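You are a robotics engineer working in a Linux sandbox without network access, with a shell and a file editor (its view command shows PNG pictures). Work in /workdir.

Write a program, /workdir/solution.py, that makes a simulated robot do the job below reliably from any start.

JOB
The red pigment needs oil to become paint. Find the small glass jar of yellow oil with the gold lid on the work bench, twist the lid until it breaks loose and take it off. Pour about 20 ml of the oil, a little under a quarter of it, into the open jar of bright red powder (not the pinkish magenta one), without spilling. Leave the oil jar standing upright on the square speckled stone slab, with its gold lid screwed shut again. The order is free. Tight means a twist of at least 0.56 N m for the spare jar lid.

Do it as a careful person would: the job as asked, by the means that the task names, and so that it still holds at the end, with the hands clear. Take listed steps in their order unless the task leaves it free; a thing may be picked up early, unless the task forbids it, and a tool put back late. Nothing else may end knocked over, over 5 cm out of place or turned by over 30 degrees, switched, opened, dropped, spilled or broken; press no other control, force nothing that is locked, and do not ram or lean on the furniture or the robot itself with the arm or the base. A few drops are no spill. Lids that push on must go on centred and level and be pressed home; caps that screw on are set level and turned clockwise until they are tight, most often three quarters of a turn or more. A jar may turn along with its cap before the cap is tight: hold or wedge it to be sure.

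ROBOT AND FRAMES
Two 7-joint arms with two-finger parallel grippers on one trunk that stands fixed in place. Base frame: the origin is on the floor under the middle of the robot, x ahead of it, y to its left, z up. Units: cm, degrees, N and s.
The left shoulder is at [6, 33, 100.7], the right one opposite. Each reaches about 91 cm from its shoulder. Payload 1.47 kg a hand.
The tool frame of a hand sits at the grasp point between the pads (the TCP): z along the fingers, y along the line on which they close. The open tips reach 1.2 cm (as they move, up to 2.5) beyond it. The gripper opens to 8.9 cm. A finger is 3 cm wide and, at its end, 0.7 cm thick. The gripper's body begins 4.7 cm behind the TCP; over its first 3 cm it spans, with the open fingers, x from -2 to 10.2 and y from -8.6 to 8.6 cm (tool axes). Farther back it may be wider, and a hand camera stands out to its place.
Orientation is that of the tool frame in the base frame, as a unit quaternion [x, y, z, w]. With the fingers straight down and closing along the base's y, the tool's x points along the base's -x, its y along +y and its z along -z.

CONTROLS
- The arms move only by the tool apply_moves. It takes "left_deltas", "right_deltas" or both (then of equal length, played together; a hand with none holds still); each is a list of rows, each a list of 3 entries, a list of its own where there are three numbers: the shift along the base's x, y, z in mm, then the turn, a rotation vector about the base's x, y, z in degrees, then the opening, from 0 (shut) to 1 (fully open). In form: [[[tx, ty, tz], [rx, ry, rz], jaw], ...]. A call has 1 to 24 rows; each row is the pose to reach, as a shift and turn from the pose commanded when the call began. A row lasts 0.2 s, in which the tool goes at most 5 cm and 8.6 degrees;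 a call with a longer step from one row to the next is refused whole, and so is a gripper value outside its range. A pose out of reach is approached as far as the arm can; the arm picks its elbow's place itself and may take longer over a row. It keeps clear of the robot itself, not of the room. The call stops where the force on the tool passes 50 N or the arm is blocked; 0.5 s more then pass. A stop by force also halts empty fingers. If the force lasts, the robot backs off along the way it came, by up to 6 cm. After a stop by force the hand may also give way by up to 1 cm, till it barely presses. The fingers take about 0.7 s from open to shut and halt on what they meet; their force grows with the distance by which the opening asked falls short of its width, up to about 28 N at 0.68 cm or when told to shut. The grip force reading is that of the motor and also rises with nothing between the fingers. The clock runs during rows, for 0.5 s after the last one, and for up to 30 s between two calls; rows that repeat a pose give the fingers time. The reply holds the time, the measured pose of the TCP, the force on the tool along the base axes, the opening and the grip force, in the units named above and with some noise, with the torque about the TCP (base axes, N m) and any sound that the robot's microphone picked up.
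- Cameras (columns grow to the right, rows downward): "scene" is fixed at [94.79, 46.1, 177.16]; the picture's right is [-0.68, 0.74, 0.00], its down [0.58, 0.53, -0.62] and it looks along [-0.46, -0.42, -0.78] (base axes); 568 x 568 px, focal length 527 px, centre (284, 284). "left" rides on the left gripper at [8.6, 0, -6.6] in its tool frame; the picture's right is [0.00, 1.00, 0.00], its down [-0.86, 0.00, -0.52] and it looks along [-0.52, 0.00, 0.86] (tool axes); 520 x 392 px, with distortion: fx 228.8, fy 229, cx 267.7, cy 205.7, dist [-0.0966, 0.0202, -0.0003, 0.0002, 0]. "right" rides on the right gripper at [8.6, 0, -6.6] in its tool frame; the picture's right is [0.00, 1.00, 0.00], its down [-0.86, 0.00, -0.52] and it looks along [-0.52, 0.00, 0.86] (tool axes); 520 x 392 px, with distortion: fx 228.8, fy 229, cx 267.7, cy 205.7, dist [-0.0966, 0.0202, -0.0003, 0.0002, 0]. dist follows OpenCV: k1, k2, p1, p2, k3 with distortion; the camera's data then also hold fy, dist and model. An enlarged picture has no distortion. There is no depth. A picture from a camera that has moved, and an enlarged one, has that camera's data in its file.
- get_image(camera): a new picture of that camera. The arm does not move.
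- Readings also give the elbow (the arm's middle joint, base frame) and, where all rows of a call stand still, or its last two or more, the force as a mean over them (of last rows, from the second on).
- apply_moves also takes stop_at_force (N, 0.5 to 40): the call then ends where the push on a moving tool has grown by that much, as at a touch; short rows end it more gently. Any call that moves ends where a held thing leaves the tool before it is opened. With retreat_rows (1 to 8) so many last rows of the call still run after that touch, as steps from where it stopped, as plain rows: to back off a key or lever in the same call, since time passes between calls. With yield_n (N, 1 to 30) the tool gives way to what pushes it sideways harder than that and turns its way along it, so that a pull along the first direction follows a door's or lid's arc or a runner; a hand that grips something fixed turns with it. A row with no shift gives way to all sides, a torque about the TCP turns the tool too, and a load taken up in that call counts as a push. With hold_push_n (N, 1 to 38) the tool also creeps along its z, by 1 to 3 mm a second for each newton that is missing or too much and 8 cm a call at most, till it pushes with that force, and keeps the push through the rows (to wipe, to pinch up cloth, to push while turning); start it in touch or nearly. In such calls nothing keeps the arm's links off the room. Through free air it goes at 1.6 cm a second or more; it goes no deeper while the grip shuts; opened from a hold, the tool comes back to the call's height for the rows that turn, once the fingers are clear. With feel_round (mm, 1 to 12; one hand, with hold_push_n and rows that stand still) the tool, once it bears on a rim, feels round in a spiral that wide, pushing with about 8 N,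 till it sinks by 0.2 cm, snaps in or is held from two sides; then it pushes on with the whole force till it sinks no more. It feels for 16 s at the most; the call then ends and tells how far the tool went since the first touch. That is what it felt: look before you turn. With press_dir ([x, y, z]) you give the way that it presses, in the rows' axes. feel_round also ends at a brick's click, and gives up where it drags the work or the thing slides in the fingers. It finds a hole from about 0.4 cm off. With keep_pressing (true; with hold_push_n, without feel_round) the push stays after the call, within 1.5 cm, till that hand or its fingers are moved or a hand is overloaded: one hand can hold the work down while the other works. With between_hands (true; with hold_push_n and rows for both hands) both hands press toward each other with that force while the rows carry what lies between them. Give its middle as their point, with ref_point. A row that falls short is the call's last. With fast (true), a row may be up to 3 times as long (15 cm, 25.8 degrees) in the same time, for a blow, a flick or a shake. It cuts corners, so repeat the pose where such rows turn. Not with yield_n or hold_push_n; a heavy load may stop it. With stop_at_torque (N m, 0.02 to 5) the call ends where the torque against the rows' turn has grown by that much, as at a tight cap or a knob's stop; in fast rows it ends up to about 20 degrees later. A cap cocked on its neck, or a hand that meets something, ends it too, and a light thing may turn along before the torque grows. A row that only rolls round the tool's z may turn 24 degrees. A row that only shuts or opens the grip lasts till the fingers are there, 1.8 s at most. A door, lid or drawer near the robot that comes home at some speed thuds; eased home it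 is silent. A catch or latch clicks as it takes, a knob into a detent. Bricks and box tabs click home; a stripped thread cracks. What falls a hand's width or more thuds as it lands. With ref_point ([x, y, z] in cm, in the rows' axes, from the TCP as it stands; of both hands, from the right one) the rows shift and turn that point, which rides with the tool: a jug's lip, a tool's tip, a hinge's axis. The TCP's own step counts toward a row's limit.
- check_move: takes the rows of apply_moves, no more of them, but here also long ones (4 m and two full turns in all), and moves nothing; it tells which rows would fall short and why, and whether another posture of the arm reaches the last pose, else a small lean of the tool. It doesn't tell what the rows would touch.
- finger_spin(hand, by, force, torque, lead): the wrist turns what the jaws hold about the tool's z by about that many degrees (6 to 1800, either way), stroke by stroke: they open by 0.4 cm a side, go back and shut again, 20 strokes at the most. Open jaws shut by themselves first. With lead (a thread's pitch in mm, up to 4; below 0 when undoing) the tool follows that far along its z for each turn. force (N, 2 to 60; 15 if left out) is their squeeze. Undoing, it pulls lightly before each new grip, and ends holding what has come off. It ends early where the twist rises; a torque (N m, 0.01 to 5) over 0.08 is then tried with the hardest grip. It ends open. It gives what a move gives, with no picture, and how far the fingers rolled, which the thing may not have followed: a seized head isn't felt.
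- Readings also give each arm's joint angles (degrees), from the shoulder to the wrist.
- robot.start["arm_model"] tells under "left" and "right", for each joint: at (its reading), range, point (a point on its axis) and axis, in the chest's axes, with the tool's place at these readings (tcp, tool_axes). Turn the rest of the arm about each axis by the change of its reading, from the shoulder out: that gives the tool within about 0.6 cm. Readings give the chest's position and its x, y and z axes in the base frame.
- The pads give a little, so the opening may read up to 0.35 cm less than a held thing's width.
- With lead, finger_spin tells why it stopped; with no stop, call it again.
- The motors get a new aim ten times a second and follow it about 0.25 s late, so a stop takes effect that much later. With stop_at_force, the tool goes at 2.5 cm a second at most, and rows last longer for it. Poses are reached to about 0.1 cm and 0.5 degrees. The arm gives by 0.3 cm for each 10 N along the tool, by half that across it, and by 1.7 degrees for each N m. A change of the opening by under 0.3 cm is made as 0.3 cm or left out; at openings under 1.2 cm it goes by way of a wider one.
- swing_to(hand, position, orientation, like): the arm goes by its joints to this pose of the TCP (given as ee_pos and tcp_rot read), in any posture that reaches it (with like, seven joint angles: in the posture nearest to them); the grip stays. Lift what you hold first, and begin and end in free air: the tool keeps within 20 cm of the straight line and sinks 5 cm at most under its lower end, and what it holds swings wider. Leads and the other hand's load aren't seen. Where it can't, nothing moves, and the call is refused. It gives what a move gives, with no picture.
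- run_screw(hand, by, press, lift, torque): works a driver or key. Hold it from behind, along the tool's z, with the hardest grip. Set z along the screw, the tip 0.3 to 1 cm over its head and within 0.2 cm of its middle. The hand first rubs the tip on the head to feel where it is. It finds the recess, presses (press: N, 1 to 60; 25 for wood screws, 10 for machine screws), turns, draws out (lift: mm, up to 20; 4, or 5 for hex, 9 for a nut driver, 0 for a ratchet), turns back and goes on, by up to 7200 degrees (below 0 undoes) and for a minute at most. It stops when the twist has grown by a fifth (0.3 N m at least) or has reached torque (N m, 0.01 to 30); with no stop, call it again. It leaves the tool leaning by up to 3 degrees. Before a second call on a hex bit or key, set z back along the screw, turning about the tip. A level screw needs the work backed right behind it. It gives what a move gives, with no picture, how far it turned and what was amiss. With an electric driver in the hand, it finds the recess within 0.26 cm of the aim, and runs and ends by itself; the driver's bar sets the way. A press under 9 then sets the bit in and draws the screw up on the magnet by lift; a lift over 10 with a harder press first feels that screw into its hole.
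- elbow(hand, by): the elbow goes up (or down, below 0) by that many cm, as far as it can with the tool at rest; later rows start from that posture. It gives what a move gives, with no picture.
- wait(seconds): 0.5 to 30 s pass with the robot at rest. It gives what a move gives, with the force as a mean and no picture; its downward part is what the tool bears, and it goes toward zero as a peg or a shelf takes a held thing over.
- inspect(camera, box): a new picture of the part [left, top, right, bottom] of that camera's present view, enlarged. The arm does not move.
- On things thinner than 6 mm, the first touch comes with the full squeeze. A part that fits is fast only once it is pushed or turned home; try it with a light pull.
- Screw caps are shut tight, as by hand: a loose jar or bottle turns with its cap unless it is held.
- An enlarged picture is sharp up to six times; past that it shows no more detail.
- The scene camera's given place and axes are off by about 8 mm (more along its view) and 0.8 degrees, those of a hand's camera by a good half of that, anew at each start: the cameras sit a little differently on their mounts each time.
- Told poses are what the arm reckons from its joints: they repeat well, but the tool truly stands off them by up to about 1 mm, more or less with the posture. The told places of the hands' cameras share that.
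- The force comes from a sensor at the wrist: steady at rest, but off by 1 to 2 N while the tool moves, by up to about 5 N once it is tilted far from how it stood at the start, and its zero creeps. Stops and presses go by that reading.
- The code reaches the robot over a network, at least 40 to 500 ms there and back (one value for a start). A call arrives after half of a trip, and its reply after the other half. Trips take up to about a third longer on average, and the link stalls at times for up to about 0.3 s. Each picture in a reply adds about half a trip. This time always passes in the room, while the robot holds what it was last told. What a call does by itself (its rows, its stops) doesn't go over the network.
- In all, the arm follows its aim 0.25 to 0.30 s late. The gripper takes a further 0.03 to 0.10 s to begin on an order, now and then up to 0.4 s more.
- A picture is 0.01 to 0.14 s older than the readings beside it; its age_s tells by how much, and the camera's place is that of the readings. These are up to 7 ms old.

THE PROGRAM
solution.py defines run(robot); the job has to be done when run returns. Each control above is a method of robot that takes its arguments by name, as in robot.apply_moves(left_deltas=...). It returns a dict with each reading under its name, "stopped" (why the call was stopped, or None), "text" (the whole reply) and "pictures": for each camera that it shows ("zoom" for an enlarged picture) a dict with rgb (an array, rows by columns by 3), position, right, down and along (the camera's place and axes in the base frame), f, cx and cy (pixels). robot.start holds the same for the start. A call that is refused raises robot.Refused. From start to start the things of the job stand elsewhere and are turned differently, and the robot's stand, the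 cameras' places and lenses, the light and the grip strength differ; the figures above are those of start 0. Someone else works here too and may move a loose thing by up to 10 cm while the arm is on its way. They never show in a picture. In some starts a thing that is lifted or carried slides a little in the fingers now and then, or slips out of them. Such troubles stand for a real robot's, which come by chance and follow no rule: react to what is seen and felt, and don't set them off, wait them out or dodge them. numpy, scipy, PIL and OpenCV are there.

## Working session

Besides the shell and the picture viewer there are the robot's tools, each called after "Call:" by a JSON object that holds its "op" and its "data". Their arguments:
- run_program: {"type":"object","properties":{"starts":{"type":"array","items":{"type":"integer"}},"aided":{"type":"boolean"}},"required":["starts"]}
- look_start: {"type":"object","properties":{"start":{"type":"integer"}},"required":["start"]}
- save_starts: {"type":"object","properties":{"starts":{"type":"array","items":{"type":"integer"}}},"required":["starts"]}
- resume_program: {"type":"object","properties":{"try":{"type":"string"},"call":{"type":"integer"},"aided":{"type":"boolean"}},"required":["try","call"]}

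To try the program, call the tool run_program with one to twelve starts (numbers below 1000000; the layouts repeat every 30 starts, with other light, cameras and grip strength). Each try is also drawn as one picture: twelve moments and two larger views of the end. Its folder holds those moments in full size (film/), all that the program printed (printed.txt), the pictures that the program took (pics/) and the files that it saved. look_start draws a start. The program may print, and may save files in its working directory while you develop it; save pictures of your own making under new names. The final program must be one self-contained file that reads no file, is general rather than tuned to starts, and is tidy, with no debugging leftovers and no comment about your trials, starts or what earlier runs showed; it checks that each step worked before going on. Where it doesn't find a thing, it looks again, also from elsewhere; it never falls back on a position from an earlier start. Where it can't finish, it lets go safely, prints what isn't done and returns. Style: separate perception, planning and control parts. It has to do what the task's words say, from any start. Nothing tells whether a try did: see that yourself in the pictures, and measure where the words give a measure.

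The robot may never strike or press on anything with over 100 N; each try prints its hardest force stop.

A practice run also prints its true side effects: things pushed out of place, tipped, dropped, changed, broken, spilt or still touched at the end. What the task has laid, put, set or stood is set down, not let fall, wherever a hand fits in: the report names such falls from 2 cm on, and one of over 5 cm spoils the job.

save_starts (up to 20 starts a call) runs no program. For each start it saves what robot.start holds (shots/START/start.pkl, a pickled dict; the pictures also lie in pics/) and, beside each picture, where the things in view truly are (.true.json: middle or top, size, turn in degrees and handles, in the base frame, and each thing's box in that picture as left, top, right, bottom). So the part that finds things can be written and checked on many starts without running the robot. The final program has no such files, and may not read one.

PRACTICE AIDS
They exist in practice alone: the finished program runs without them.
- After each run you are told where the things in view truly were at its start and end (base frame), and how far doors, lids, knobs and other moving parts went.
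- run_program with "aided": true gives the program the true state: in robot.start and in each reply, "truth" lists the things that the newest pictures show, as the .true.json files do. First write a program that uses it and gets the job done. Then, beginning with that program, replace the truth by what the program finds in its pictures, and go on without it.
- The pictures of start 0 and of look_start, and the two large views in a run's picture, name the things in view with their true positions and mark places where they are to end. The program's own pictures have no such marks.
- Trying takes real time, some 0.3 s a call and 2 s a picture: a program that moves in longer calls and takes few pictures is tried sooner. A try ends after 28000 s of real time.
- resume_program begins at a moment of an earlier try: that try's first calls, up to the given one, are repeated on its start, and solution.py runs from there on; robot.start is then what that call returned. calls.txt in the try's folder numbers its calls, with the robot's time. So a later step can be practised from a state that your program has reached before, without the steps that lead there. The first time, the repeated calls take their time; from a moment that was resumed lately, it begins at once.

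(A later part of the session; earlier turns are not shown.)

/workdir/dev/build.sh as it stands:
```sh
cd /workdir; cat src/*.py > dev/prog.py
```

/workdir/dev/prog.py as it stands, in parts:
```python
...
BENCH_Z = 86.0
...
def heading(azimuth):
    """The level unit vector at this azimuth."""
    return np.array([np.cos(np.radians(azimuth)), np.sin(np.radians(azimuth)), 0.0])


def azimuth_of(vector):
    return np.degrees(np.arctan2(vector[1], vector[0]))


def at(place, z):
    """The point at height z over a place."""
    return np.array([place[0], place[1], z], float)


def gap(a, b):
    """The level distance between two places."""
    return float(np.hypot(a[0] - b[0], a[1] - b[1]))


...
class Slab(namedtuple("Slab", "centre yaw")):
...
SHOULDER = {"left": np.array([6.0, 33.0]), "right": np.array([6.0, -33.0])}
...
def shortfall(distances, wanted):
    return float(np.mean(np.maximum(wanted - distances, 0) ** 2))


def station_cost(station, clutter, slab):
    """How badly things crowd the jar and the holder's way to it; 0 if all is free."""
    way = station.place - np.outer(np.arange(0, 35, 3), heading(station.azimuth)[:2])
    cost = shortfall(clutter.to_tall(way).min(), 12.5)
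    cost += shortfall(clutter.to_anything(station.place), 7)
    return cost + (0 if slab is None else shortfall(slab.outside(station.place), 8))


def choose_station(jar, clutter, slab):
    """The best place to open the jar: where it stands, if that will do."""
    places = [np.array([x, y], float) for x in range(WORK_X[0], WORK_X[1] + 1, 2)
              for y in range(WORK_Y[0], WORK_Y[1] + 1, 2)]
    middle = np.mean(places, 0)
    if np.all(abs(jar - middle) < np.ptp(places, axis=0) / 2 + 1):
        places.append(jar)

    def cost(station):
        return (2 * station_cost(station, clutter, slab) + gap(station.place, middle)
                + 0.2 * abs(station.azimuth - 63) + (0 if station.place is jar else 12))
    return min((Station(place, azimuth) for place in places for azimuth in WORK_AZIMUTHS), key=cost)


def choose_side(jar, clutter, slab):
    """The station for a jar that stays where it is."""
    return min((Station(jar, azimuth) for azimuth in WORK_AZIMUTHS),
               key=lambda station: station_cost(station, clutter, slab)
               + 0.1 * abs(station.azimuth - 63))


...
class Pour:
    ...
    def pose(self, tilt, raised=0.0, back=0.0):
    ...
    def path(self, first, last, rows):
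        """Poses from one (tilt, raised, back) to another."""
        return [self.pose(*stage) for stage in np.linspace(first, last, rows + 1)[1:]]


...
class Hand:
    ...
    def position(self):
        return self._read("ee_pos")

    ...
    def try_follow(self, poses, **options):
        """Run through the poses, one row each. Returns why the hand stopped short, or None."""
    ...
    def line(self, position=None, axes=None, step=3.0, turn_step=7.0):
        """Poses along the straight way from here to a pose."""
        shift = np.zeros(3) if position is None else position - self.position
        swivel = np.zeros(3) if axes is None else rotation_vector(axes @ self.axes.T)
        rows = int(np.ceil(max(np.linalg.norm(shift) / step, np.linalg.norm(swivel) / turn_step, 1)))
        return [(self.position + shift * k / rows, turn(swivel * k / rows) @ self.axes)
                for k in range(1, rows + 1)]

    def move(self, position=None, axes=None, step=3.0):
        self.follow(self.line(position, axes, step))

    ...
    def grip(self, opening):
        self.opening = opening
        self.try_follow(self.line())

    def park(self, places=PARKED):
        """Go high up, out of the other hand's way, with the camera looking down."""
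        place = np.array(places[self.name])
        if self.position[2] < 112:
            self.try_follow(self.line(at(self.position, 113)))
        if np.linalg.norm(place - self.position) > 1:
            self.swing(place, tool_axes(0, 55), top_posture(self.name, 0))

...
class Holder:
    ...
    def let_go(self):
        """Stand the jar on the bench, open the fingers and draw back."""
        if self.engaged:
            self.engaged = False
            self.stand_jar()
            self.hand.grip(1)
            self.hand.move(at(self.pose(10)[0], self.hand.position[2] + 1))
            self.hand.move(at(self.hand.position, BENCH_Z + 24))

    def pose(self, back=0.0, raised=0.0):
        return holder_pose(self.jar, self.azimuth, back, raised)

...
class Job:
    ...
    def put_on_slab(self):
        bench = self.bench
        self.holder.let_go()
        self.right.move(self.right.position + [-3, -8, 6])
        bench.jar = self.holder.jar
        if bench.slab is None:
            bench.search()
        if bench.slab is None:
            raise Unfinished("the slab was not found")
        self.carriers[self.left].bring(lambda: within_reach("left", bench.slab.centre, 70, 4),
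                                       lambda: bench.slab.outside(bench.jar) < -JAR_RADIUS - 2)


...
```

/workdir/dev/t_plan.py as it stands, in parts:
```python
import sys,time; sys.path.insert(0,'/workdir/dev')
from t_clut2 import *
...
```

```bash
cd /workdir && python - <<'E'
import re,glob
for f in sorted(glob.glob('runs/02[01]_*/log.txt')):
    t=open(f).read()
    def diffs(a,b):
        try: s=t[t.index(a):t.index(b,t.index(a))]
        except ValueError: return None
        return [(m[0],int((float(m[1])-float(m[2])+180)%360-180)) for m in re.findall(r'grip left (\S+) .* lid \[.*?\] (\S+) \S+ jar \[.*?\] (\S+)',s)]
    print(f[5:16],diffs('Capper._unscrew','Holder.release'),diffs('Capper.screw_on','_lid_is_home ->'))
E
```

```text
020_start15 [('0.84', 0), ('0', 0), ('0.84', 65), ('0', 65), ('0.84', 128)] [('0', 122), ('0.84', 75), ('0', 75), ('1', 58)]
020_start16 [('0.84', 0), ('0', 0), ('0.84', 65), ('0', 65), ('0.84', 128)] [('0', 123), ('0.84', 74), ('0', 74), ('1', 58)]
020_start18 [('0.84', 0), ('0', 0), ('0.84', 59), ('0', 59), ('0.84', 122)] [('0', 123), ('0.84', 76), ('0', 76), ('1', 58)]
020_start19 [('0.84', 0), ('0', 0), ('0.84', 58), ('0', 58), ('0.84', 139)] [('0', 128), ('0.84', 64), ('0', 64), ('1', 46)]
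020_start20 [('0.84', 0), ('0', 0), ('0.84', 64), ('0', 64), ('0.84', 151)] [('0', 152), ('0.84', 81), ('0', 81), ('1', 64)]
020_start21 [('0.84', 0), ('0', 0), ('0.84', 57), ('0', 57), ('0.84', 120)] [('0', 120), ('0.84', 73), ('0', 73), ('1', 56)]
020_start23 [('0.84', 0), ('0', 0), ('0.84', 65), ('0', 65), ('0.84', 145)] None
020_start24 [('0.84', 0), ('0', 0), ('0.84', 65), ('0', 65), ('0.84', 128)] [('0', 128), ('0.84', 82), ('0', 82), ('1', 65)]
020_start26 [('0.84', 0), ('0', 0), ('0.84', 65), ('0', 65), ('0.84', 157)] [('0', 156), ('0.84', 79), ('0', 79), ('1', 63)]
020_start27 [('0.84', 0), ('0', 0), ('0.84', 64), ('0', 64), ('0.84', 157)] [('0', 158), ('0.84', 74), ('0', 74), ('1', 59)]
020_start28 [('0.84', 0), ('0', 0), ('0.84', 61), ('0', 61), ('0.84', 117)] [('0', 117), ('0.84', 76), ('0', 76), ('1', 59)]
020_start29 [('0.84', 0), ('0', 0), ('0.84', 64), ('0', 64), ('0.84', 127)] [('0', 128), ('0.84', 81), ('0', 81), ('1', 50)]
021_start23 [('0.84', 0), ('0', 0), ('0.84', 65), ('0', 65), ('0.84', 145)] [('0', 144), ('0.84', 80), ('0', 80), ('1', 64)]
021_start30 [('0.84', 0), ('0', 0), ('0.84', 64), ('0', 65), ('0.84', 127)] [('0', 127), ('0.84', 80), ('0', 80), ('1', 64)]
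021_start31 [('0.84', 0), ('0', 0), ('0.84', 59), ('0', 59), ('0.84', 158)] [('0', 157), ('0.84', 75), ('0', 75), ('1', 58)]
021_start32 [('0.84', 0), ('0', 0), ('0.84', 61), ('0', 61), ('0.84', 124)] [('0', 125), ('0.84', 77), ('0', 77), ('1', 61)]
021_start33 [('0.84', 0), ('0', 0), ('0.84', 65), ('0', 65), ('0.84', 128)] [('0', 135), ('0.84', 88), ('0', 88), ('1', 72)]
021_start34 [('0.84', 0), ('0', 0), ('0.84', 64), ('0', 64), ('0.84', 140)] [('0', 140), ('0.84', 74), ('0', 74), ('1', 58)]
021_start35 [('0.84', 0), ('0', 0), ('0.84', 64), ('0', 64), ('0.84', 121)] [('0', 115), ('0.84', 74), ('0', 74), ('1', 57)]
021_start36 [('0.84', 0), ('0', 0), ('0.84', 59), ('0', 60), ('0.84', 87)] [('0', 86), ('0.84', 75), ('0', 76), ('1', 59)]
021_start37 [('0.84', 0), ('0', 0), ('0.84', 65), ('0', 65), ('0.84', 138)] [('0', 134), ('0.84', 75), ('0', 75), ('1', 58)]
021_start38 [('0.84', 0), ('0', 0), ('0.84', 60), ('0', 60), ('0.84', 135)] [('0', 145), ('0.84', 94), ('0', 94), ('1', 78)]
021_start39 [('0.84', 0), ('0', 0), ('0.84', 56), ('0', 55), ('0.84', 136)] [('0', 136), ('0.84', 70), ('0', 71), ('1', 55)]
021_start40 [('0.84', 0), ('0', 0), ('0.84', 64), ('0', 64), ('0.84', 127)] [('0', 129), ('0.84', 81), ('0', 81), ('1', 63)]
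```

```bash
cd /workdir && cat > /tmp/e.py <<'E'
import sys; sys.path.insert(0,'/workdir/dev'); from ed import *
sub(P,'''def choose_station(''','''def awkwardness(station):
    """The holder's wrist nears its limit where the hand points along the arm."""
    wrist = station.place - 16.5 * heading(station.azimuth)[:2]
    bend = station.azimuth - azimuth_of(wrist - SHOULDER["right"])
    return 0.2 * abs(station.azimuth - 63) + 0.2 * shortfall(bend, 20)


def choose_station(''')
sub(P,'''        return (2 * station_cost(station, clutter, slab) + gap(station.place, middle)
                + 0.2 * abs(station.azimuth - 63) + (0 if station.place is jar else 12))''','''        return (2 * station_cost(station, clutter, slab) + awkwardness(station)
                + gap(station.place, middle) + (0 if station.place is jar else 12))''')
sub(P,'''               key=lambda station: station_cost(station, clutter, slab)
               + 0.1 * abs(station.azimuth - 63))''','''               key=lambda station: 2 * station_cost(station, clutter, slab) + awkwardness(station))''')
sub(F,'''            self.hand.move(at(self.pose(10)[0], self.hand.position[2] + 1))
            self.hand.move(at(self.hand.position, BENCH_Z + 24))
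''','''            self.hand.try_follow(self.hand.line(at(self.pose(7)[0], self.hand.position[2] + 1)))
            self.hand.park()
''')
sub(F,'''        self.right.move(self.right.position + [-3, -8, 6])
''','')
E
python /tmp/e.py; sh dev/build.sh; cat dev/t_plan.py; python dev/t_plan.py 2>&1 | tail -34 | cut -c1-170
```

```text
import sys,time; sys.path.insert(0,'/workdir/dev')
from t_clut2 import *
ims=[]
for n in range(30):
    st,T=start(n); sights=[Sight(st['pictures'][c]) for c in ('scene','left','right')]
    sl=find_slab(sights); red=find_red_jar(sights); jar=find_lid(sights,94.25)
    c=Clutter(); c.update(sights,jar,red,sl)
    s=choose_station(jar,c,sl); s=choose_side(s.place,c,sl); t=time.time(); lp=next(lifting_places(s,red,c,sl),s.place); dt=time.time()-t
    lid=choose_lid_place(s.place,s.azimuth,c,sl)
    im,px=draw(c,T,str(n))
    cv2.line(im,px(s.place),px(s.place-30*heading(s.azimuth)[:2]),(0,0,0),1); cv2.line(im,px(s.place),px(lp),(0,140,0),2); cv2.line(im,px(lp),px(lp-30*heading(s.azimuth)[:2]),(0,140,0),1); cv2.circle(im,px(lid),8,(160,90,0),2)
    if s.place is not jar: cv2.polylines(im,[np.array([px(p) for p in [jar,*carry_route(jar,s.place,c)]])],False,(255,0,255),1)
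    ims.append(im); print(n,s.place.round(),s.azimuth,'cost %.1f'%station_cost(s,c,sl),'lift',lp.round(),'low %.0f'%gap(lp,s.place),'high %.0f'%gap(lp,red),'lid',lid.round(),'%.1f'%sl.outside(lid),'%.2fs'%dt)
grid(ims,5,'/workdir/pics/m1.png')
0 [46.  0.] 65 cost 0.0 lift [ 42. -22.] low 22 high 16 lid [48. 18.] 14.4 0.02s
1 [42.  2.] 60 cost 0.0 lift [ 36. -10.] low 13 high 19 lid [40. 20.] 9.8 0.02s
2 [46.  0.] 65 cost 0.0 lift [58. -4.] low 13 high 22 lid [48. 18.] 14.2 0.04s
3 [46.  0.] 65 cost 0.0 lift [ 62. -38.] low 41 high 23 lid [48. 18.] 14.3 0.03s
4 [46.  0.] 65 cost 0.0 lift [ 44. -24.] low 24 high 20 lid [43. 18.] 9.9 0.02s
5 [46.  0.] 65 cost 0.0 lift [ 58. -24.] low 27 high 16 lid [49. 24.] -5.5 0.02s
6 [46.  0.] 65 cost 0.0 lift [ 52. -18.] low 19 high 17 lid [36. 15.] 6.2 0.02s
7 [46.  0.] 65 cost 0.0 lift [ 50. -28.] low 28 high 19 lid [44. 18.] 11.3 0.02s
8 [46.  0.] 65 cost 0.0 lift [ 42. -28.] low 28 high 17 lid [44. 18.] 12.3 0.02s
9 [42.  6.] 60 cost 0.1 lift [36. -4.] low 12 high 19 lid [48. 23.] 11.5 0.02s
10 [45.  5.] 65 cost 0.0 lift [ 38. -32.] low 38 high 16 lid [47. 23.] 12.2 0.02s
11 [46.  0.] 60 cost 0.0 lift [ 36. -20.] low 22 high 17 lid [44. 18.] 11.9 0.02s
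12 [46.  0.] 65 cost 0.0 lift [ 42. -14.] low 15 high 23 lid [48. 18.] 19.0 0.03s
13 [46.  0.] 65 cost 0.0 lift [ 58. -20.] low 23 high 16 lid [48. 18.] 11.2 0.02s
14 [46.  0.] 65 cost 0.0 lift [ 58. -26.] low 29 high 17 lid [44. 18.] 12.0 0.02s
15 [46.  0.] 65 cost 0.0 lift [ 58. -26.] low 29 high 17 lid [48. 18.] 12.3 0.02s
16 [46.  0.] 65 cost 0.0 lift [ 52. -18.] low 19 high 16 lid [44. 18.] 11.8 0.02s
17 [46.  0.] 65 cost 0.0 lift [ 56. -24.] low 26 high 16 lid [48. 18.] 11.7 0.02s
18 [44. -2.] 65 cost 0.0 lift [ 52. -34.] low 33 high 17 lid [46. 16.] 9.6 0.02s
19 [46.  0.] 65 cost 0.0 lift [ 58. -30.] low 32 high 16 lid [43. 18.] 9.1 0.02s
20 [46.  0.] 65 cost 0.0 lift [ 52. -30.] low 31 high 16 lid [41. 17.] 9.6 0.02s
21 [46.  0.] 65 cost 0.0 lift [ 56. -16.] low 19 high 18 lid [48. 18.] 12.5 0.02s
22 [46.  0.] 65 cost 0.0 lift [ 42. -20.] low 20 high 16 lid [42. 20.] 8.5 0.02s
23 [44.  0.] 55 cost 0.2 lift [ 36. -12.] low 14 high 18 lid [49. 17.] 10.7 0.02s
24 [46.  0.] 65 cost 0.0 lift [ 52. -36.] low 36 high 19 lid [48. 18.] 13.2 0.02s
25 [53.  1.] 65 cost 0.0 lift [ 58. -36.] low 38 high 17 lid [55. 19.] 9.6 0.02s
26 [48.  0.] 65 cost 0.0 lift [ 58. -30.] low 32 high 17 lid [41. 17.] 8.0 0.02s
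27 [46.  0.] 65 cost 0.0 lift [ 36. -30.] low 32 high 17 lid [39. 17.] 10.0 0.02s
28 [42.  6.] 60 cost 0.0 lift [42.  6.] low 0 high 18 lid [48. 23.] 12.4 0.02s
29 [46.  0.] 65 cost 0.0 lift [ 42. -14.] low 15 high 19 lid [48. 18.] 16.8 0.02s
```

```bash
cd /workdir && grep "SLIDE\|MOVED" runs/021_*/log.txt | cut -c6-170; cat > dev/faults.py <<'E'
"""Development only: injected faults, to exercise the recovery paths."""
import os, numpy as np, prog, spy as S
def once(cls,name,before,nth=1):
    f=getattr(cls,name); n=[0]
    def g(self,*a,**k):
        n[0]+=1
        if n[0]==nth: print('FAULT',cls.__name__,name); before(self)
        return f(self,*a,**k)
    setattr(cls,name,g); undo.append((cls,name,f))
undo=[]
def jar(s): s.bench.jar=s.bench.jar+[6,-7]
def red(s): s.pour.red_jar=s.bench.red_jar=s.bench.red_jar+[-5,8]
def red2(s): s.pour.red_jar=s.bench.red_jar=s.bench.red_jar+[7,-6]
def lid(s): s.lid=s.lid+[7,4,0]
def slab(s): s.bench.slab=prog.Slab(s.bench.slab.centre+[-7,7],s.bench.slab.yaw)
def droplid(frac):
    def f(s):
        h=s.hand; o=h.try_follow; n=[0]
        def tf(poses,**k):
            if prog.gap(poses[-1][0],h.position)>10 and not n[0]:
                n[0]=1; m=max(int(len(poses)*frac),1); o(poses[:m]); h.opening=.9; o(h.line()); o(h.line()*2); h.opening=0; o(h.line()); return 'a held thing left the tool'
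            return o(poses,**k)
        h.try_follow=tf
    return f
def dropjar(s):
    h=s.hand; o=h.feel; n=[0]
    def feel(p,a=None,**k):
        if not n[0] and prog.gap(p,h.position)>4:
            n[0]=1; h.move((p+h.position)/2); h.grip(1); h.move(h.position+[0,0,1.5]); return True
        return o(p,a,**k)
    h.feel=feel
P=prog
PLANS={
 'a':lambda:(once(P.Carrier,'bring',jar),once(P.Pourer,'_aim',red),once(P.Capper,'_pick_up_lid',lid),once(P.Carrier,'_carry',slab,2)),
 'b':lambda:(once(P.Holder,'take_hold',jar),once(P.Pourer,'_aim',red2),once(P.Capper,'_lay_lid_down',droplid(.8))),
 'c':lambda:(once(P.Holder,'carry_to',dropjar),once(P.Capper,'_seat',droplid(.3))),
 '':lambda:None}
def main(robot,table):
    n=int(os.getcwd().split('start')[-1])
    def body(r):
        PLANS[table.get(n,'')]()
        try: prog.run(r)
        finally:
            while undo: c,nm,f=undo.pop(); setattr(c,nm,f)
    S.main(robot,body)
E
cat > solution.py <<'E'
import sys; sys.path.insert(0,'/workdir/dev')
import faults
def run(robot): faults.main(robot,{41:'a',42:'a',70:'b',43:'b',44:'c',45:'c'})
E
```

```text
021_start33/log.txt:  SLIDE 119 166.5 right spare jar [-0.44  0.05 -0.13] tilt 45 w 6.53 z [104.6, 117.1]
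021_start33/log.txt:  SLIDE 144 216.0 right spare jar [-0.28 -0.08 -0.02] tilt 4 w 6.53 z [86.2, 95.4]
021_start34/log.txt:  SLIDE 21 23.6 right spare jar [-0.07 -0.08  0.27] tilt 0 w 6.53 z [87.5, 96.1]
021_start34/log.txt:  SLIDE 126 165.0 right spare jar [-0.25 -0.05 -0.04] tilt 2 w 6.53 z [90.6, 99.5]
021_start34/log.txt:  SLIDE 133 179.6 right spare jar [-0.52 -0.02 -0.04] tilt 5 w 6.53 z [86.0, 95.4]
021_start34/log.txt:  SLIDE 171 213.0 left spare jar lid [ 0.32 -0.01  0.57] tilt 0 w 6.09 z [96.6, 97.6]
021_start34/log.txt:  SLIDE 215 272.6 left spare jar [-0.08 -0.03  0.51] tilt 0 w 6.53 z [88.8, 97.4]
021_start35/log.txt:  SLIDE 98 145.4 right spare jar [-0.95 -0.01 -0.17] tilt 7 w 6.53 z [102.0, 111.4]
021_start35/log.txt:  SLIDE 117 177.6 right spare jar [-0.27  0.02  0.02] tilt 8 w 6.53 z [104.4, 114.0]
021_start35/log.txt:  SLIDE 135 204.4 right spare jar [-1.28  0.02  0.1 ] tilt 0 w 6.53 z [86.0, 94.6]
021_start37/log.txt:  SLIDE 70 93.8 left spare jar lid [-0.03  0.03 -0.52] tilt 1 w 6.03 z [96.1, 97.2]
021_start37/log.txt:  SLIDE 72 96.8 left spare jar lid [ 0.    0.07 -0.34] tilt 0 w 6.03 z [98.1, 99.1]
021_start37/log.txt:  SLIDE 107 143.0 right spare jar [-0.43 -0.08 -0.09] tilt 3 w 6.51 z [104.4, 113.5]
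021_start37/log.txt:  SLIDE 108 145.3 right spare jar [-0.49  0.09 -0.05] tilt 45 w 6.51 z [104.1, 116.8]
021_start37/log.txt:  SLIDE 123 170.5 right spare jar [-0.36 -0.03 -0.05] tilt 8 w 6.51 z [104.0, 113.8]
021_start38/log.txt:  SLIDE 61 79.3 left spare jar lid [-0.25  0.11  0.02] tilt 0 w 6.04 z [94.0, 95.0]
021_start38/log.txt:  SLIDE 94 124.9 right spare jar [-1.09 -0.03  0.63] tilt 0 w 6.68 z [86.0, 94.6]
021_start38/log.txt:  SLIDE 142 201.6 right spare jar [-0.32  0.01 -0.15] tilt 2 w 6.52 z [86.8, 95.6]
```

Call:
{"op": "run_program", "data": {"starts": [61,39,53,41,42,70,43,44,45], "aided": true}}

```text
start 61: the program ran to its end; ended at 308 s after 208 calls; force stops 0; side effects: none; picture: runs/022_start61/film.png
truly, at the start (base frame, cm): spare jar middle [55.2, -9.1, 90.3], turned 23.0 degrees; red pigment jar middle [46.6, -25.0, 91.7], turned -180.0 degrees; granite grinding slab middle [62.0, 34.6, 87.0], turned -5.0 degrees; spare jar lid middle [55.2, -9.1, 94.3], turned 23.0 degrees
truly, at the end (base frame, cm): spare jar middle [61.6, 35.6, 92.3], turned 79.0 degrees; red pigment jar middle [46.6, -25.0, 91.7], turned -180.0 degrees; granite grinding slab middle [62.0, 34.6, 87.0], turned -5.0 degrees; spare jar lid middle [61.6, 35.6, 96.3], turned 142.0 degrees; porcelain muller middle [58.5, 51.0, 91.1], turned -90.0 degrees; dish of linseed oil middle [69.5, 51.5, 87.5], turned -90.0 degrees; pigment spoon middle [65.0, 17.5, 86.7], turned 5.0 degrees; left hot plate heat dial middle [84.9, 42.5, 90.3], turned to 210.0 degrees (shut 210.0, open 0.0); weighing dish middle [45.0, 49.0, 87.5], turned -90.0 degrees; right hot plate heat dial middle [84.9, 22.5, 90.3], turned to 210.0 degrees (shut 210.0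, open 0.0); open empty jar middle [80.5, 58.0, 90.3], turned -90.0 degrees; water bath pan middle [92.7, 38.0, 97.6], turned -140.0 degrees; mug of ochre chips middle [68.0, 70.0, 90.0], turned 110.0 degrees; mortar middle [43.6, 66.0, 90.5], turned -60.0 degrees; navy jar lid middle [68.4, 3.1, 86.5], turned -90.0 degrees; pestle middle [40.7, 67.9, 95.4], turned -34.0 degrees
truly, parts that move: right hot plate heat dial turns from 210 (shut) to 0 (open) degrees: 210 at the start, 210 to 210 on the way, 210 at the end; left hot plate heat dial turns from 210 (shut) to 0 (open) degrees: 210 at the start, 210 to 210 on the way, 210 at the end
Poured 21.3 ml of oil so far.
All steps are done.
END calls 208 sim 305.7 real 1007 pics 75 {'get_image': 140, 'swing_to': 42, 'apply_moves': 723, 'inspect': 14, 'check_move': 13, 'wait': 64}

start 39: the program ran to its end; ended at 265 s after 203 calls; force stops 0; side effects: none; picture: runs/022_start39/film.png
truly, at the start (base frame, cm): spare jar middle [32.6, -28.0, 90.3], turned -20.0 degrees; red pigment jar middle [46.0, -19.7, 91.7], turned 167.0 degrees; granite grinding slab middle [70.2, 24.2, 87.0], turned 78.0 degrees; spare jar lid middle [32.6, -28.0, 94.3], turned -20.0 degrees
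truly, at the end (base frame, cm): spare jar middle [71.7, 23.9, 92.3], turned 45.0 degrees; red pigment jar middle [46.0, -19.7, 91.7], turned 167.0 degrees; granite grinding slab middle [70.2, 24.2, 87.0], turned 78.0 degrees; spare jar lid middle [71.7, 23.9, 96.3], turned 108.0 degrees; left hot plate heat dial middle [84.9, 32.5, 90.3], turned to 210.0 degrees (shut 210.0, open 0.0); right hot plate heat dial middle [84.9, 12.5, 90.3], turned to 210.0 degrees (shut 210.0, open 0.0); porcelain muller middle [58.5, 41.0, 91.1], turned -90.0 degrees; dish of linseed oil middle [69.5, 41.5, 87.5], turned -90.0 degrees; pigment spoon middle [65.0, 7.5, 86.7], turned 5.0 degrees; water bath pan middle [92.7, 28.0, 97.6], turned -140.0 degrees; open empty jar middle [80.5, 48.0, 90.3], turned -90.0 degrees; hot plate middle [97.5, 22.5, 90.2], turned -90.0 degrees; weighing dish middle [45.0, 39.0, 87.5], turned -90.0 degrees; navy jar lid middle [68.4, -6.9, 86.5], turned -90.0 degrees; blue-stained jar lid middle [75.5, -7.6, 86.5], turned 90.0 degrees; mug of ochre chips middle [68.0, 60.0, 90.0], turned 110.0 degrees
truly, parts that move: right hot plate heat dial turns from 210 (shut) to 0 (open) degrees: 210 at the start, 210 to 210 on the way, 210 at the end; left hot plate heat dial turns from 210 (shut) to 0 (open) degrees: 210 at the start, 210 to 210 on the way, 210 at the end
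Poured 21.2 ml of oil so far.
All steps are done.
END calls 203 sim 263.2 real 896 pics 78 {'get_image': 102, 'swing_to': 43, 'apply_moves': 645, 'inspect': 10, 'check_move': 4, 'wait': 80}

start 53: the program ran to its end; ended at 280 s after 211 calls; force stops 0; side effects: none; picture: runs/022_start53/film.png
truly, at the start (base frame, cm): spare jar middle [43.5, -9.6, 90.3], turned -117.0 degrees; red pigment jar middle [46.9, -25.9, 91.7], turned 64.0 degrees; granite grinding slab middle [69.7, 29.6, 87.0], turned 93.0 degrees; spare jar lid middle [43.5, -9.6, 94.3], turned -117.0 degrees
truly, at the end (base frame, cm): spare jar middle [69.8, 28.5, 92.3], turned -71.0 degrees; red pigment jar middle [46.9, -25.9, 91.7], turned 64.0 degrees; granite grinding slab middle [69.7, 29.6, 87.0], turned 93.0 degrees; spare jar lid middle [69.8, 28.5, 96.3], turned -21.0 degrees; left hot plate heat dial middle [84.9, 37.5, 90.3], turned to 210.0 degrees (shut 210.0, open 0.0); right hot plate heat dial middle [84.9, 17.5, 90.3], turned to 210.0 degrees (shut 210.0, open 0.0); pigment spoon middle [65.0, 12.5, 86.7], turned 5.0 degrees; porcelain muller middle [58.5, 46.0, 91.1], turned -90.0 degrees; dish of linseed oil middle [69.5, 46.5, 87.5], turned -90.0 degrees; water bath pan middle [92.7, 33.0, 97.6], turned -140.0 degrees; open empty jar middle [80.5, 53.0, 90.3], turned -90.0 degrees; hot plate middle [97.5, 27.5, 90.2], turned -90.0 degrees; weighing dish middle [45.0, 44.0, 87.5], turned -90.0 degrees; navy jar lid middle [68.4, -1.9, 86.5], turned -90.0 degrees; blue-stained jar lid middle [75.5, -2.6, 86.5], turned 90.0 degrees; mug of ochre chips middle [68.0, 65.0, 90.0], turned 110.0 degrees
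truly, parts that move: right hot plate heat dial turns from 210 (shut) to 0 (open) degrees: 210 at the start, 210 to 210 on the way, 210 at the end; left hot plate heat dial turns from 210 (shut) to 0 (open) degrees: 210 at the start, 210 to 210 on the way, 210 at the end
Poured 21.2 ml of oil so far.
All steps are done.
END calls 211 sim 278.5 real 949 pics 76 {'get_image': 96, 'swing_to': 48, 'apply_moves': 696, 'inspect': 10, 'check_move': 9, 'wait': 78}

start 41: the program ran to its end; ended at 274 s after 222 calls; force stops 0; side effects: none; picture: runs/022_start41/film.png
truly, at the start (base frame, cm): spare jar middle [32.6, -7.6, 90.3], turned -18.0 degrees; red pigment jar middle [47.4, -32.3, 91.7], turned -106.0 degrees; granite grinding slab middle [66.5, 23.5, 87.0], turned -87.0 degrees; spare jar lid middle [32.6, -7.6, 94.3], turned -18.0 degrees
truly, at the end (base frame, cm): spare jar middle [66.4, 22.5, 92.3], turned 6.0 degrees; red pigment jar middle [47.4, -32.3, 91.7], turned -106.0 degrees; granite grinding slab middle [66.5, 23.5, 87.0], turned -87.0 degrees; spare jar lid middle [66.4, 22.5, 96.3], turned 69.0 degrees; pigment spoon middle [65.0, 7.5, 86.7], turned 5.0 degrees; porcelain muller middle [58.5, 41.0, 91.1], turned -90.0 degrees; right hot plate heat dial middle [84.8, 12.5, 90.3], turned to 210.0 degrees (shut 210.0, open 0.0); left hot plate heat dial middle [84.8, 32.5, 90.3], turned to 210.0 degrees (shut 210.0, open 0.0); dish of linseed oil middle [69.5, 41.5, 87.5], turned -90.0 degrees; water bath pan middle [92.7, 28.1, 97.6], turned -140.0 degrees; weighing dish middle [45.0, 39.0, 87.5], turned -90.0 degrees; open empty jar middle [80.5, 48.0, 90.3], turned -90.0 degrees; hot plate middle [97.5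, 22.5, 90.2], turned -90.0 degrees; navy jar lid middle [68.4, -6.9, 86.5], turned -90.0 degrees; blue-stained jar lid middle [75.5, -7.6, 86.5], turned 90.0 degrees; mug of ochre chips middle [68.0, 60.0, 90.0], turned 110.0 degrees
truly, parts that move: right hot plate heat dial turns from 210 (shut) to 0 (open) degrees: 210 at the start, 210 to 210 on the way, 210 at the end; left hot plate heat dial turns from 210 (shut) to 0 (open) degrees: 210 at the start, 210 to 210 on the way, 210 at the end
Poured 20.3 ml of oil so far.
All steps are done.
END calls 222 sim 273.1 real 908 pics 87 {'get_image': 110, 'swing_to': 40, 'apply_moves': 658, 'inspect': 9, 'check_move': 3, 'wait': 75}

start 42: the program ran to its end; ended at 301 s after 223 calls; force stops 0; side effects: none; picture: runs/022_start42/film.png
truly, at the start (base frame, cm): spare jar middle [52.6, -14.3, 90.3], turned -157.0 degrees; red pigment jar middle [50.1, -34.3, 91.7], turned -128.0 degrees; granite grinding slab middle [78.3, 22.0, 87.0], turned 85.0 degrees; spare jar lid middle [52.6, -14.3, 94.3], turned -157.0 degrees
truly, at the end (base frame, cm): spare jar middle [75.4, 24.0, 92.3], turned -110.0 degrees; red pigment jar middle [50.1, -34.3, 91.7], turned -128.0 degrees; granite grinding slab middle [78.3, 22.0, 87.0], turned 85.0 degrees; spare jar lid middle [75.4, 24.0, 96.3], turned -45.0 degrees; porcelain muller middle [63.5, 41.0, 91.1], turned -90.0 degrees; dish of linseed oil middle [74.5, 41.5, 87.5], turned -90.0 degrees; left hot plate heat dial middle [89.9, 32.5, 90.3], turned to 210.0 degrees (shut 210.0, open 0.0); pigment spoon middle [70.0, 7.5, 86.7], turned 5.0 degrees; right hot plate heat dial middle [89.9, 12.5, 90.3], turned to 210.0 degrees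 (shut 210.0, open 0.0); weighing dish middle [50.0, 39.0, 87.5], turned -90.0 degrees; water bath pan middle [97.7, 28.0, 97.6], turned -140.0 degrees; open empty jar middle [85.5, 48.0, 90.3], turned -90.0 degrees; hot plate middle [102.5, 22.5, 90.2], turned -90.0 degrees; navy jar lid middle [73.4, -6.9, 86.5], turned -90.0 degrees; mug of ochre chips middle [73.0, 60.0, 90.0], turned 110.0 degrees; blue-stained jar lid middle [80.5, -7.6, 86.5], turned 90.0 degrees
truly, parts that move: right hot plate heat dial turns from 210 (shut) to 0 (open) degrees: 210 at the start, 210 to 210 on the way, 210 at the end; left hot plate heat dial turns from 210 (shut) to 0 (open) degrees: 210 at the start, 210 to 210 on the way, 210 at the end
Poured 18.5 ml of oil so far.
All steps are done.
END calls 223 sim 299.2 real 1037 pics 86 {'get_image': 132, 'swing_to': 44, 'apply_moves': 770, 'inspect': 13, 'check_move': 2, 'wait': 63}

start 70: the program ran to its end; ended at 275 s after 220 calls; force stops 0; side effects: none; picture: runs/022_start70/film.png
truly, at the start (base frame, cm): spare jar middle [45.0, 5.3, 90.3], turned 4.0 degrees; red pigment jar middle [52.2, -38.9, 91.7], turned 159.0 degrees; granite grinding slab middle [69.3, 27.7, 87.0], turned 85.0 degrees; spare jar lid middle [45.0, 5.3, 94.3], turned 4.0 degrees
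truly, at the end (base frame, cm): spare jar middle [69.6, 28.6, 92.3], turned 41.0 degrees; red pigment jar middle [52.2, -38.9, 91.7], turned 159.0 degrees; granite grinding slab middle [69.3, 27.7, 87.0], turned 85.0 degrees; spare jar lid middle [69.6, 28.6, 96.3], turned 99.0 degrees; left hot plate heat dial middle [84.9, 37.5, 90.3], turned to 210.0 degrees (shut 210.0, open 0.0); right hot plate heat dial middle [84.9, 17.5, 90.3], turned to 210.0 degrees (shut 210.0, open 0.0); pigment spoon middle [65.0, 12.5, 86.7], turned 5.0 degrees; porcelain muller middle [58.5, 46.0, 91.1], turned -90.0 degrees; dish of linseed oil middle [69.5, 46.5, 87.5], turned -90.0 degrees; water bath pan middle [92.7, 33.0, 97.6], turned -140.0 degrees; open empty jar middle [80.5, 53.0, 90.3], turned -90.0 degrees; hot plate middle [97.5, 27.5, 90.2], turned -90.0 degrees; weighing dish middle [45.0, 44.0, 87.5], turned -90.0 degrees; navy jar lid middle [68.4, -1.9, 86.5], turned -90.0 degrees; blue-stained jar lid middle [75.5, -2.6, 86.5], turned 90.0 degrees; mug of ochre chips middle [68.0, 65.0, 90.0], turned 110.0 degrees
truly, parts that move: right hot plate heat dial turns from 210 (shut) to 0 (open) degrees: 210 at the start, 210 to 210 on the way, 210 at the end; left hot plate heat dial turns from 210 (shut) to 0 (open) degrees: 210 at the start, 210 to 210 on the way, 210 at the end
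Poured 19.7 ml of oil so far.
All steps are done.
END calls 220 sim 274.0 real 838 pics 83 {'get_image': 92, 'swing_to': 27, 'apply_moves': 615, 'inspect': 8, 'check_move': 1, 'wait': 82}

start 43: the program ran to its end; ended at 308 s after 247 calls; force stops 0; side effects: none; picture: runs/022_start43/film.png
truly, at the start (base frame, cm): spare jar middle [55.4, -38.4, 90.3], turned 132.0 degrees; red pigment jar middle [73.2, -23.3, 91.7], turned -90.0 degrees; granite grinding slab middle [70.0, 26.2, 87.0], turned -91.0 degrees
truly, at the end (base frame, cm): spare jar middle [69.4, 25.9, 92.3], turned -161.0 degrees; red pigment jar middle [73.2, -23.3, 91.7], turned -90.0 degrees; granite grinding slab middle [70.0, 26.2, 87.0], turned -91.0 degrees; spare jar lid middle [69.4, 25.9, 96.3], turned -86.0 degrees; pigment spoon middle [70.0, 12.5, 86.7], turned 5.0 degrees; porcelain muller middle [63.5, 46.0, 91.1], turned -90.0 degrees; right hot plate heat dial middle [89.9, 17.5, 90.3], turned to 210.0 degrees (shut 210.0, open 0.0); left hot plate heat dial middle [89.9, 37.5, 90.3], turned to 210.0 degrees (shut 210.0, open 0.0); dish of linseed oil middle [74.5, 46.5, 87.5], turned -90.0 degrees; weighing dish middle [50.0, 44.0, 87.5], turned -90.0 degrees; water bath pan middle [97.7, 33.0, 97.6], turned -140.0 degrees; navy jar lid middle [73.4, -1.9, 86.5], turned -90.0 degrees; open empty jar middle [85.5, 53.0, 90.3], turned -90.0 degrees; hot plate middle [102.5, 27.5, 90.2], turned -90.0 degrees; blue-stained jar lid middle [80.5, -2.6, 86.5], turned 90.0 degrees; violet-stained jar lid middle [77.1, -8.2, 86.5], turned 90.0 degrees
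truly, parts that move: right hot plate heat dial turns from 210 (shut) to 0 (open) degrees: 210 at the start, 210 to 210 on the way, 210 at the end; left hot plate heat dial turns from 210 (shut) to 0 (open) degrees: 210 at the start, 210 to 210 on the way, 210 at the end
Poured 18.6 ml of oil so far.
All steps are done.
END calls 247 sim 307.0 real 1011 pics 98 {'get_image': 129, 'swing_to': 47, 'apply_moves': 751, 'inspect': 8, 'check_move': 1, 'wait': 61}

start 44: the program ran to its end; ended at 417 s after 263 calls; force stops 0; side effects: none; picture: runs/022_start44/film.png
truly, at the start (base frame, cm): spare jar middle [48.0, -28.0, 90.3], turned 130.0 degrees; red pigment jar middle [73.2, -23.3, 91.7], turned -90.0 degrees; granite grinding slab middle [65.9, 28.1, 87.0], turned -1.0 degrees; spare jar lid middle [48.0, -28.0, 94.3], turned 130.0 degrees
truly, at the end (base frame, cm): spare jar middle [65.9, 27.3, 92.3], turned -160.0 degrees; red pigment jar middle [73.2, -23.3, 91.7], turned -90.0 degrees; granite grinding slab middle [65.9, 28.1, 87.0], turned -1.0 degrees; spare jar lid middle [65.9, 27.3, 96.3], turned -87.0 degrees; porcelain muller middle [63.5, 46.0, 91.1], turned -90.0 degrees; pigment spoon middle [70.0, 12.5, 86.7], turned 5.0 degrees; dish of linseed oil middle [74.5, 46.5, 87.5], turned -90.0 degrees; right hot plate heat dial middle [89.8, 17.5, 90.3], turned to 210.0 degrees (shut 210.0, open 0.0); weighing dish middle [50.0, 44.0, 87.5], turned -90.0 degrees; left hot plate heat dial middle [89.8, 37.5, 90.3], turned to 210.0 degrees (shut 210.0, open 0.0); water bath pan middle [97.7, 33.1, 97.6], turned -140.0 degrees; navy jar lid middle [73.4, -1.9, 86.5], turned -90.0 degrees; open empty jar middle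 [85.5, 53.0, 90.3], turned -90.0 degrees; blue-stained jar lid middle [80.5, -2.6, 86.5], turned 90.0 degrees; hot plate middle [102.5, 27.5, 90.2], turned -90.0 degrees; mortar middle [48.6, 61.0, 90.5], turned -60.0 degrees
truly, parts that move: right hot plate heat dial turns from 210 (shut) to 0 (open) degrees: 210 at the start, 210 to 210 on the way, 210 at the end; left hot plate heat dial turns from 210 (shut) to 0 (open) degrees: 210 at the start, 210 to 210 on the way, 210 at the end
  MOVED 97 151.2 spare jar [48.1, -3.3, 91.5] [48.1, -3.4, 90.3]
Poured 20.3 ml of oil so far.
All steps are done.
END calls 263 sim 413.9 real 1291 pics 96 {'get_image': 193, 'swing_to': 42, 'apply_moves': 963, 'inspect': 21, 'check_move': 3, 'wait': 54}

start 45: the program ran to its end; ended at 367 s after 252 calls; force stops 0; side effects: none; picture: runs/022_start45/film.png
truly, at the start (base frame, cm): spare jar middle [38.0, -19.7, 90.3], turned 63.0 degrees; red pigment jar middle [73.2, -23.3, 91.7], turned -90.0 degrees; granite grinding slab middle [71.5, 28.5, 87.0], turned -87.0 degrees; spare jar lid middle [38.0, -19.7, 94.3], turned 63.0 degrees
truly, at the end (base frame, cm): spare jar middle [71.5, 27.3, 92.3], turned 113.0 degrees; red pigment jar middle [73.2, -23.3, 91.7], turned -90.0 degrees; granite grinding slab middle [71.5, 28.5, 87.0], turned -87.0 degrees; spare jar lid middle [71.5, 27.3, 96.3], turned 179.0 degrees; porcelain muller middle [63.5, 46.0, 91.1], turned -90.0 degrees; pigment spoon middle [70.0, 12.5, 86.7], turned 5.0 degrees; left hot plate heat dial middle [89.9, 37.5, 90.3], turned to 210.0 degrees (shut 210.0, open 0.0); right hot plate heat dial middle [89.9, 17.5, 90.3], turned to 210.0 degrees (shut 210.0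, open 0.0); dish of linseed oil middle [74.5, 46.5, 87.5], turned -90.0 degrees; water bath pan middle [97.7, 33.0, 97.6], turned -140.0 degrees; weighing dish middle [50.0, 44.0, 87.5], turned -90.0 degrees; open empty jar middle [85.5, 53.0, 90.3], turned -90.0 degrees; navy jar lid middle [73.4, -1.9, 86.5], turned -90.0 degrees; hot plate middle [102.5, 27.5, 90.2], turned -90.0 degrees; blue-stained jar lid middle [80.5, -2.6, 86.5], turned 90.0 degrees; mug of ochre chips middle [73.0, 65.0, 90.0], turned 110.0 degrees
truly, parts that move: right hot plate heat dial turns from 210 (shut) to 0 (open) degrees: 210 at the start, 210 to 210 on the way, 210 at the end; left hot plate heat dial turns from 210 (shut) to 0 (open) degrees: 210 at the start, 210 to 210 on the way, 210 at the end
  MOVED 97 132.1 spare jar [47.7, -3.6, 91.5] [48.0, -3.8, 90.3]
Poured 20.3 ml of oil so far.
All steps are done.
END calls 252 sim 365.1 real 1144 pics 93 {'get_image': 156, 'swing_to': 45, 'apply_moves': 858, 'inspect': 14, 'check_move': 2, 'wait': 53}
```

```bash
cd /workdir && for s in 41 42 70 43 44 45; do echo == $s; grep -A4 "^FAULT" runs/022_start$s/log.txt | grep -v "^--" | cut -c1-130 | grep "FAULT\|seek\|search\|None\|False"; done; grep -h "short by" runs/022_*/log.txt | grep -v check_move | cut -c1-220; grep -h "thud\|sound\|crack\|click" runs/022_*/log.txt | cut -c1-160
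```

```text
== 41
FAULT Carrier bring
FAULT Pourer _aim
FAULT Capper _pick_up_lid
[152 t=185.9] Capper._seek_lid
FAULT Carrier _carry
== 42
FAULT Carrier bring
FAULT Pourer _aim
FAULT Capper _pick_up_lid
[148 t=199.0] Capper._seek_lid
FAULT Carrier _carry
== 70
FAULT Holder take_hold
  [9] locate_jar None m [0. 0. 0. 0. 0. 0.]
  [9] take_hold -> False
FAULT Capper _lay_lid_down
  [57] _lay_lid_down -> False
FAULT Pourer _aim
== 43
FAULT Holder take_hold
  [40] locate_jar None m [ 0.33  0.56 -0.11 -0.11  0.35  0.1 ]
  [40] take_hold -> False
FAULT Capper _lay_lid_down
  [87] _lay_lid_down -> False
FAULT Pourer _aim
== 44
FAULT Holder carry_to
FAULT Capper _seat
  [191] _seat -> False
== 45
FAULT Holder carry_to
FAULT Capper _seat
  [182] _seat -> False
     85 apply_moves ['heard: thud']
     189 apply_moves ['heard: thud']
     180 apply_moves ['heard: thud']
     55 apply_moves ['heard: thud']
```

View /workdir/runs/022_start39/film.png

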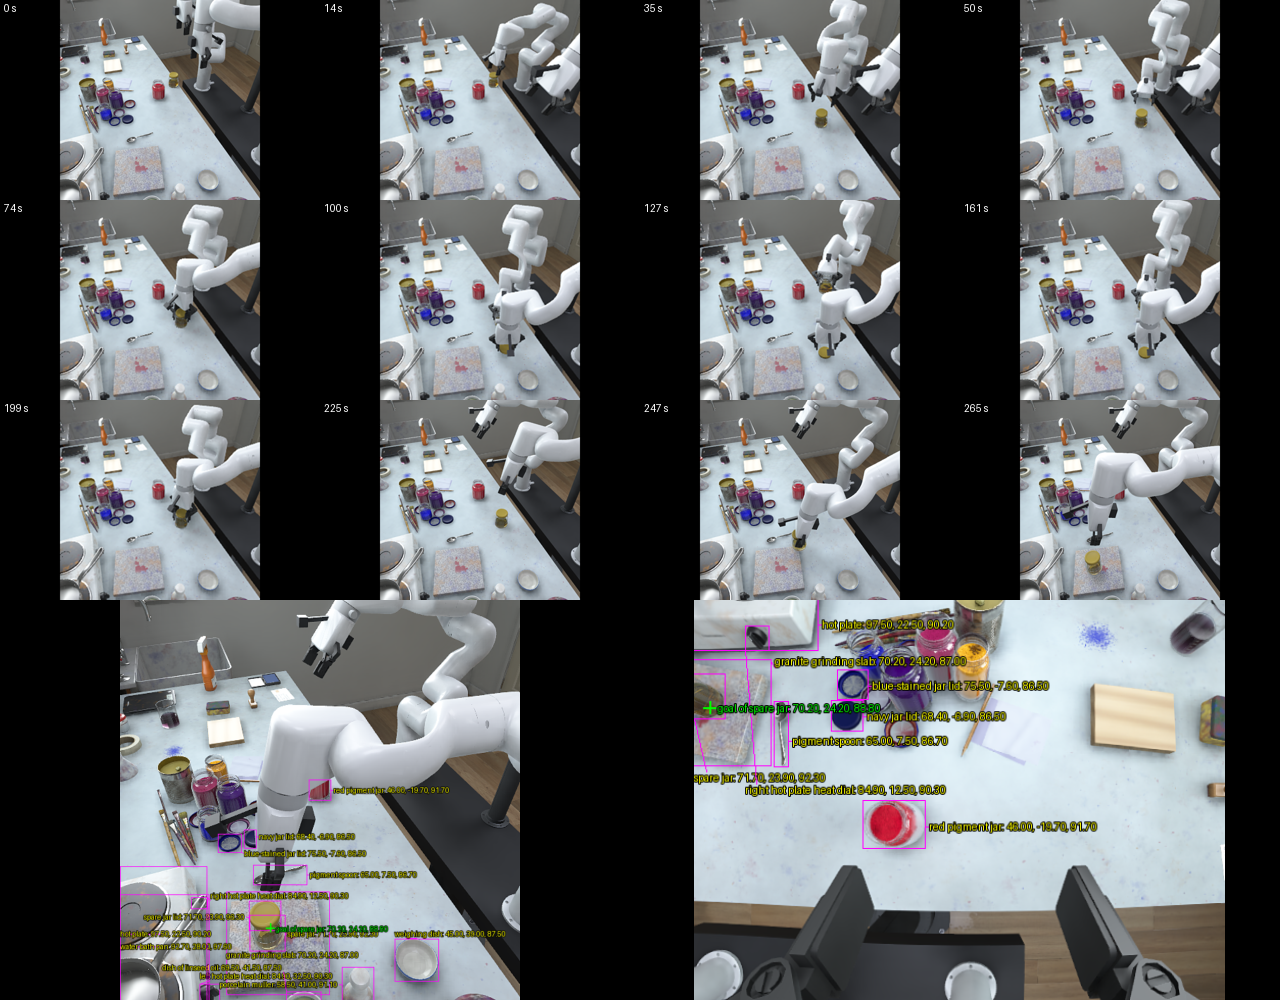

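```bash
cd /workdir && awk 'length>100{print FILENAME":"FNR": "length": "$0}' src/*.py; python - <<'E'
import ast,re,collections
s=open('/workdir/dev/prog.py').read(); t=ast.parse(s)
names=set()
for n in ast.walk(t):
    if isinstance(n,(ast.FunctionDef,ast.ClassDef)): names.add(n.name)
    if isinstance(n,ast.Name) and isinstance(n.ctx,ast.Store): names.add(n.id)
    if isinstance(n,ast.Attribute) and isinstance(n.ctx,ast.Store): names.add(n.attr)
    if isinstance(n,ast.alias): names.add(n.asname or n.name)
    if isinstance(n,ast.arg): names.add(n.arg)
c=collections.Counter(re.findall(r'\w+',s)); print([n for n in names if c[n]<2])
for f in ast.walk(t):
    if isinstance(f,ast.FunctionDef):
        st={n.id for n in ast.walk(f) if isinstance(n,ast.Name) and isinstance(n.ctx,ast.Store)}|{a.arg for a in f.args.args}
        ld={n.id for n in ast.walk(f) if isinstance(n,ast.Name) and isinstance(n.ctx,ast.Load)}
        if st-ld-{'_','self'}: print(f.name,st-ld)
E
for f in runs/02[012]_*/log.txt; do grep -m1 "read_level ->" $f; done | awk '{print $4}' | sort -n | awk '{printf "%.2f ",$1}'
```

```text
src/b_see.py:125: 101:     total = sum(np.maximum(ndimage.maximum_filter(score, slack), 0) ** 2 for score in scores) * where
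src/e_hand.py:100: 101:         rows = int(np.ceil(max(np.linalg.norm(shift) / step, np.linalg.norm(swivel) / turn_step, 1)))
src/f_job.py:222: 103:             stopped = abs(rise) > 0.4 and hand.try_follow(hand.line(hand.position + rise * UP, step=1))
src/f_job.py:656: 105:             if not hand.feel(hand.position + 1.5 * UP, force=4, step=0.15) or not hand.holds(LID_RADIUS):
src/f_job.py:799: 103:                 near, other = (self.right, self.left) if bench.jar[1] < -3 else (self.left, self.right)
[]
3.54 3.54 3.54 3.54 3.54 3.55 3.55 3.55 3.56 3.56 3.56 3.56 3.56 3.56 3.56 3.56 3.56 3.56 3.57 3.57 3.57 3.57 3.57 3.57 3.57 3.57 3.58 3.58 3.58 3.59 3.59 3.59 3.59 
```

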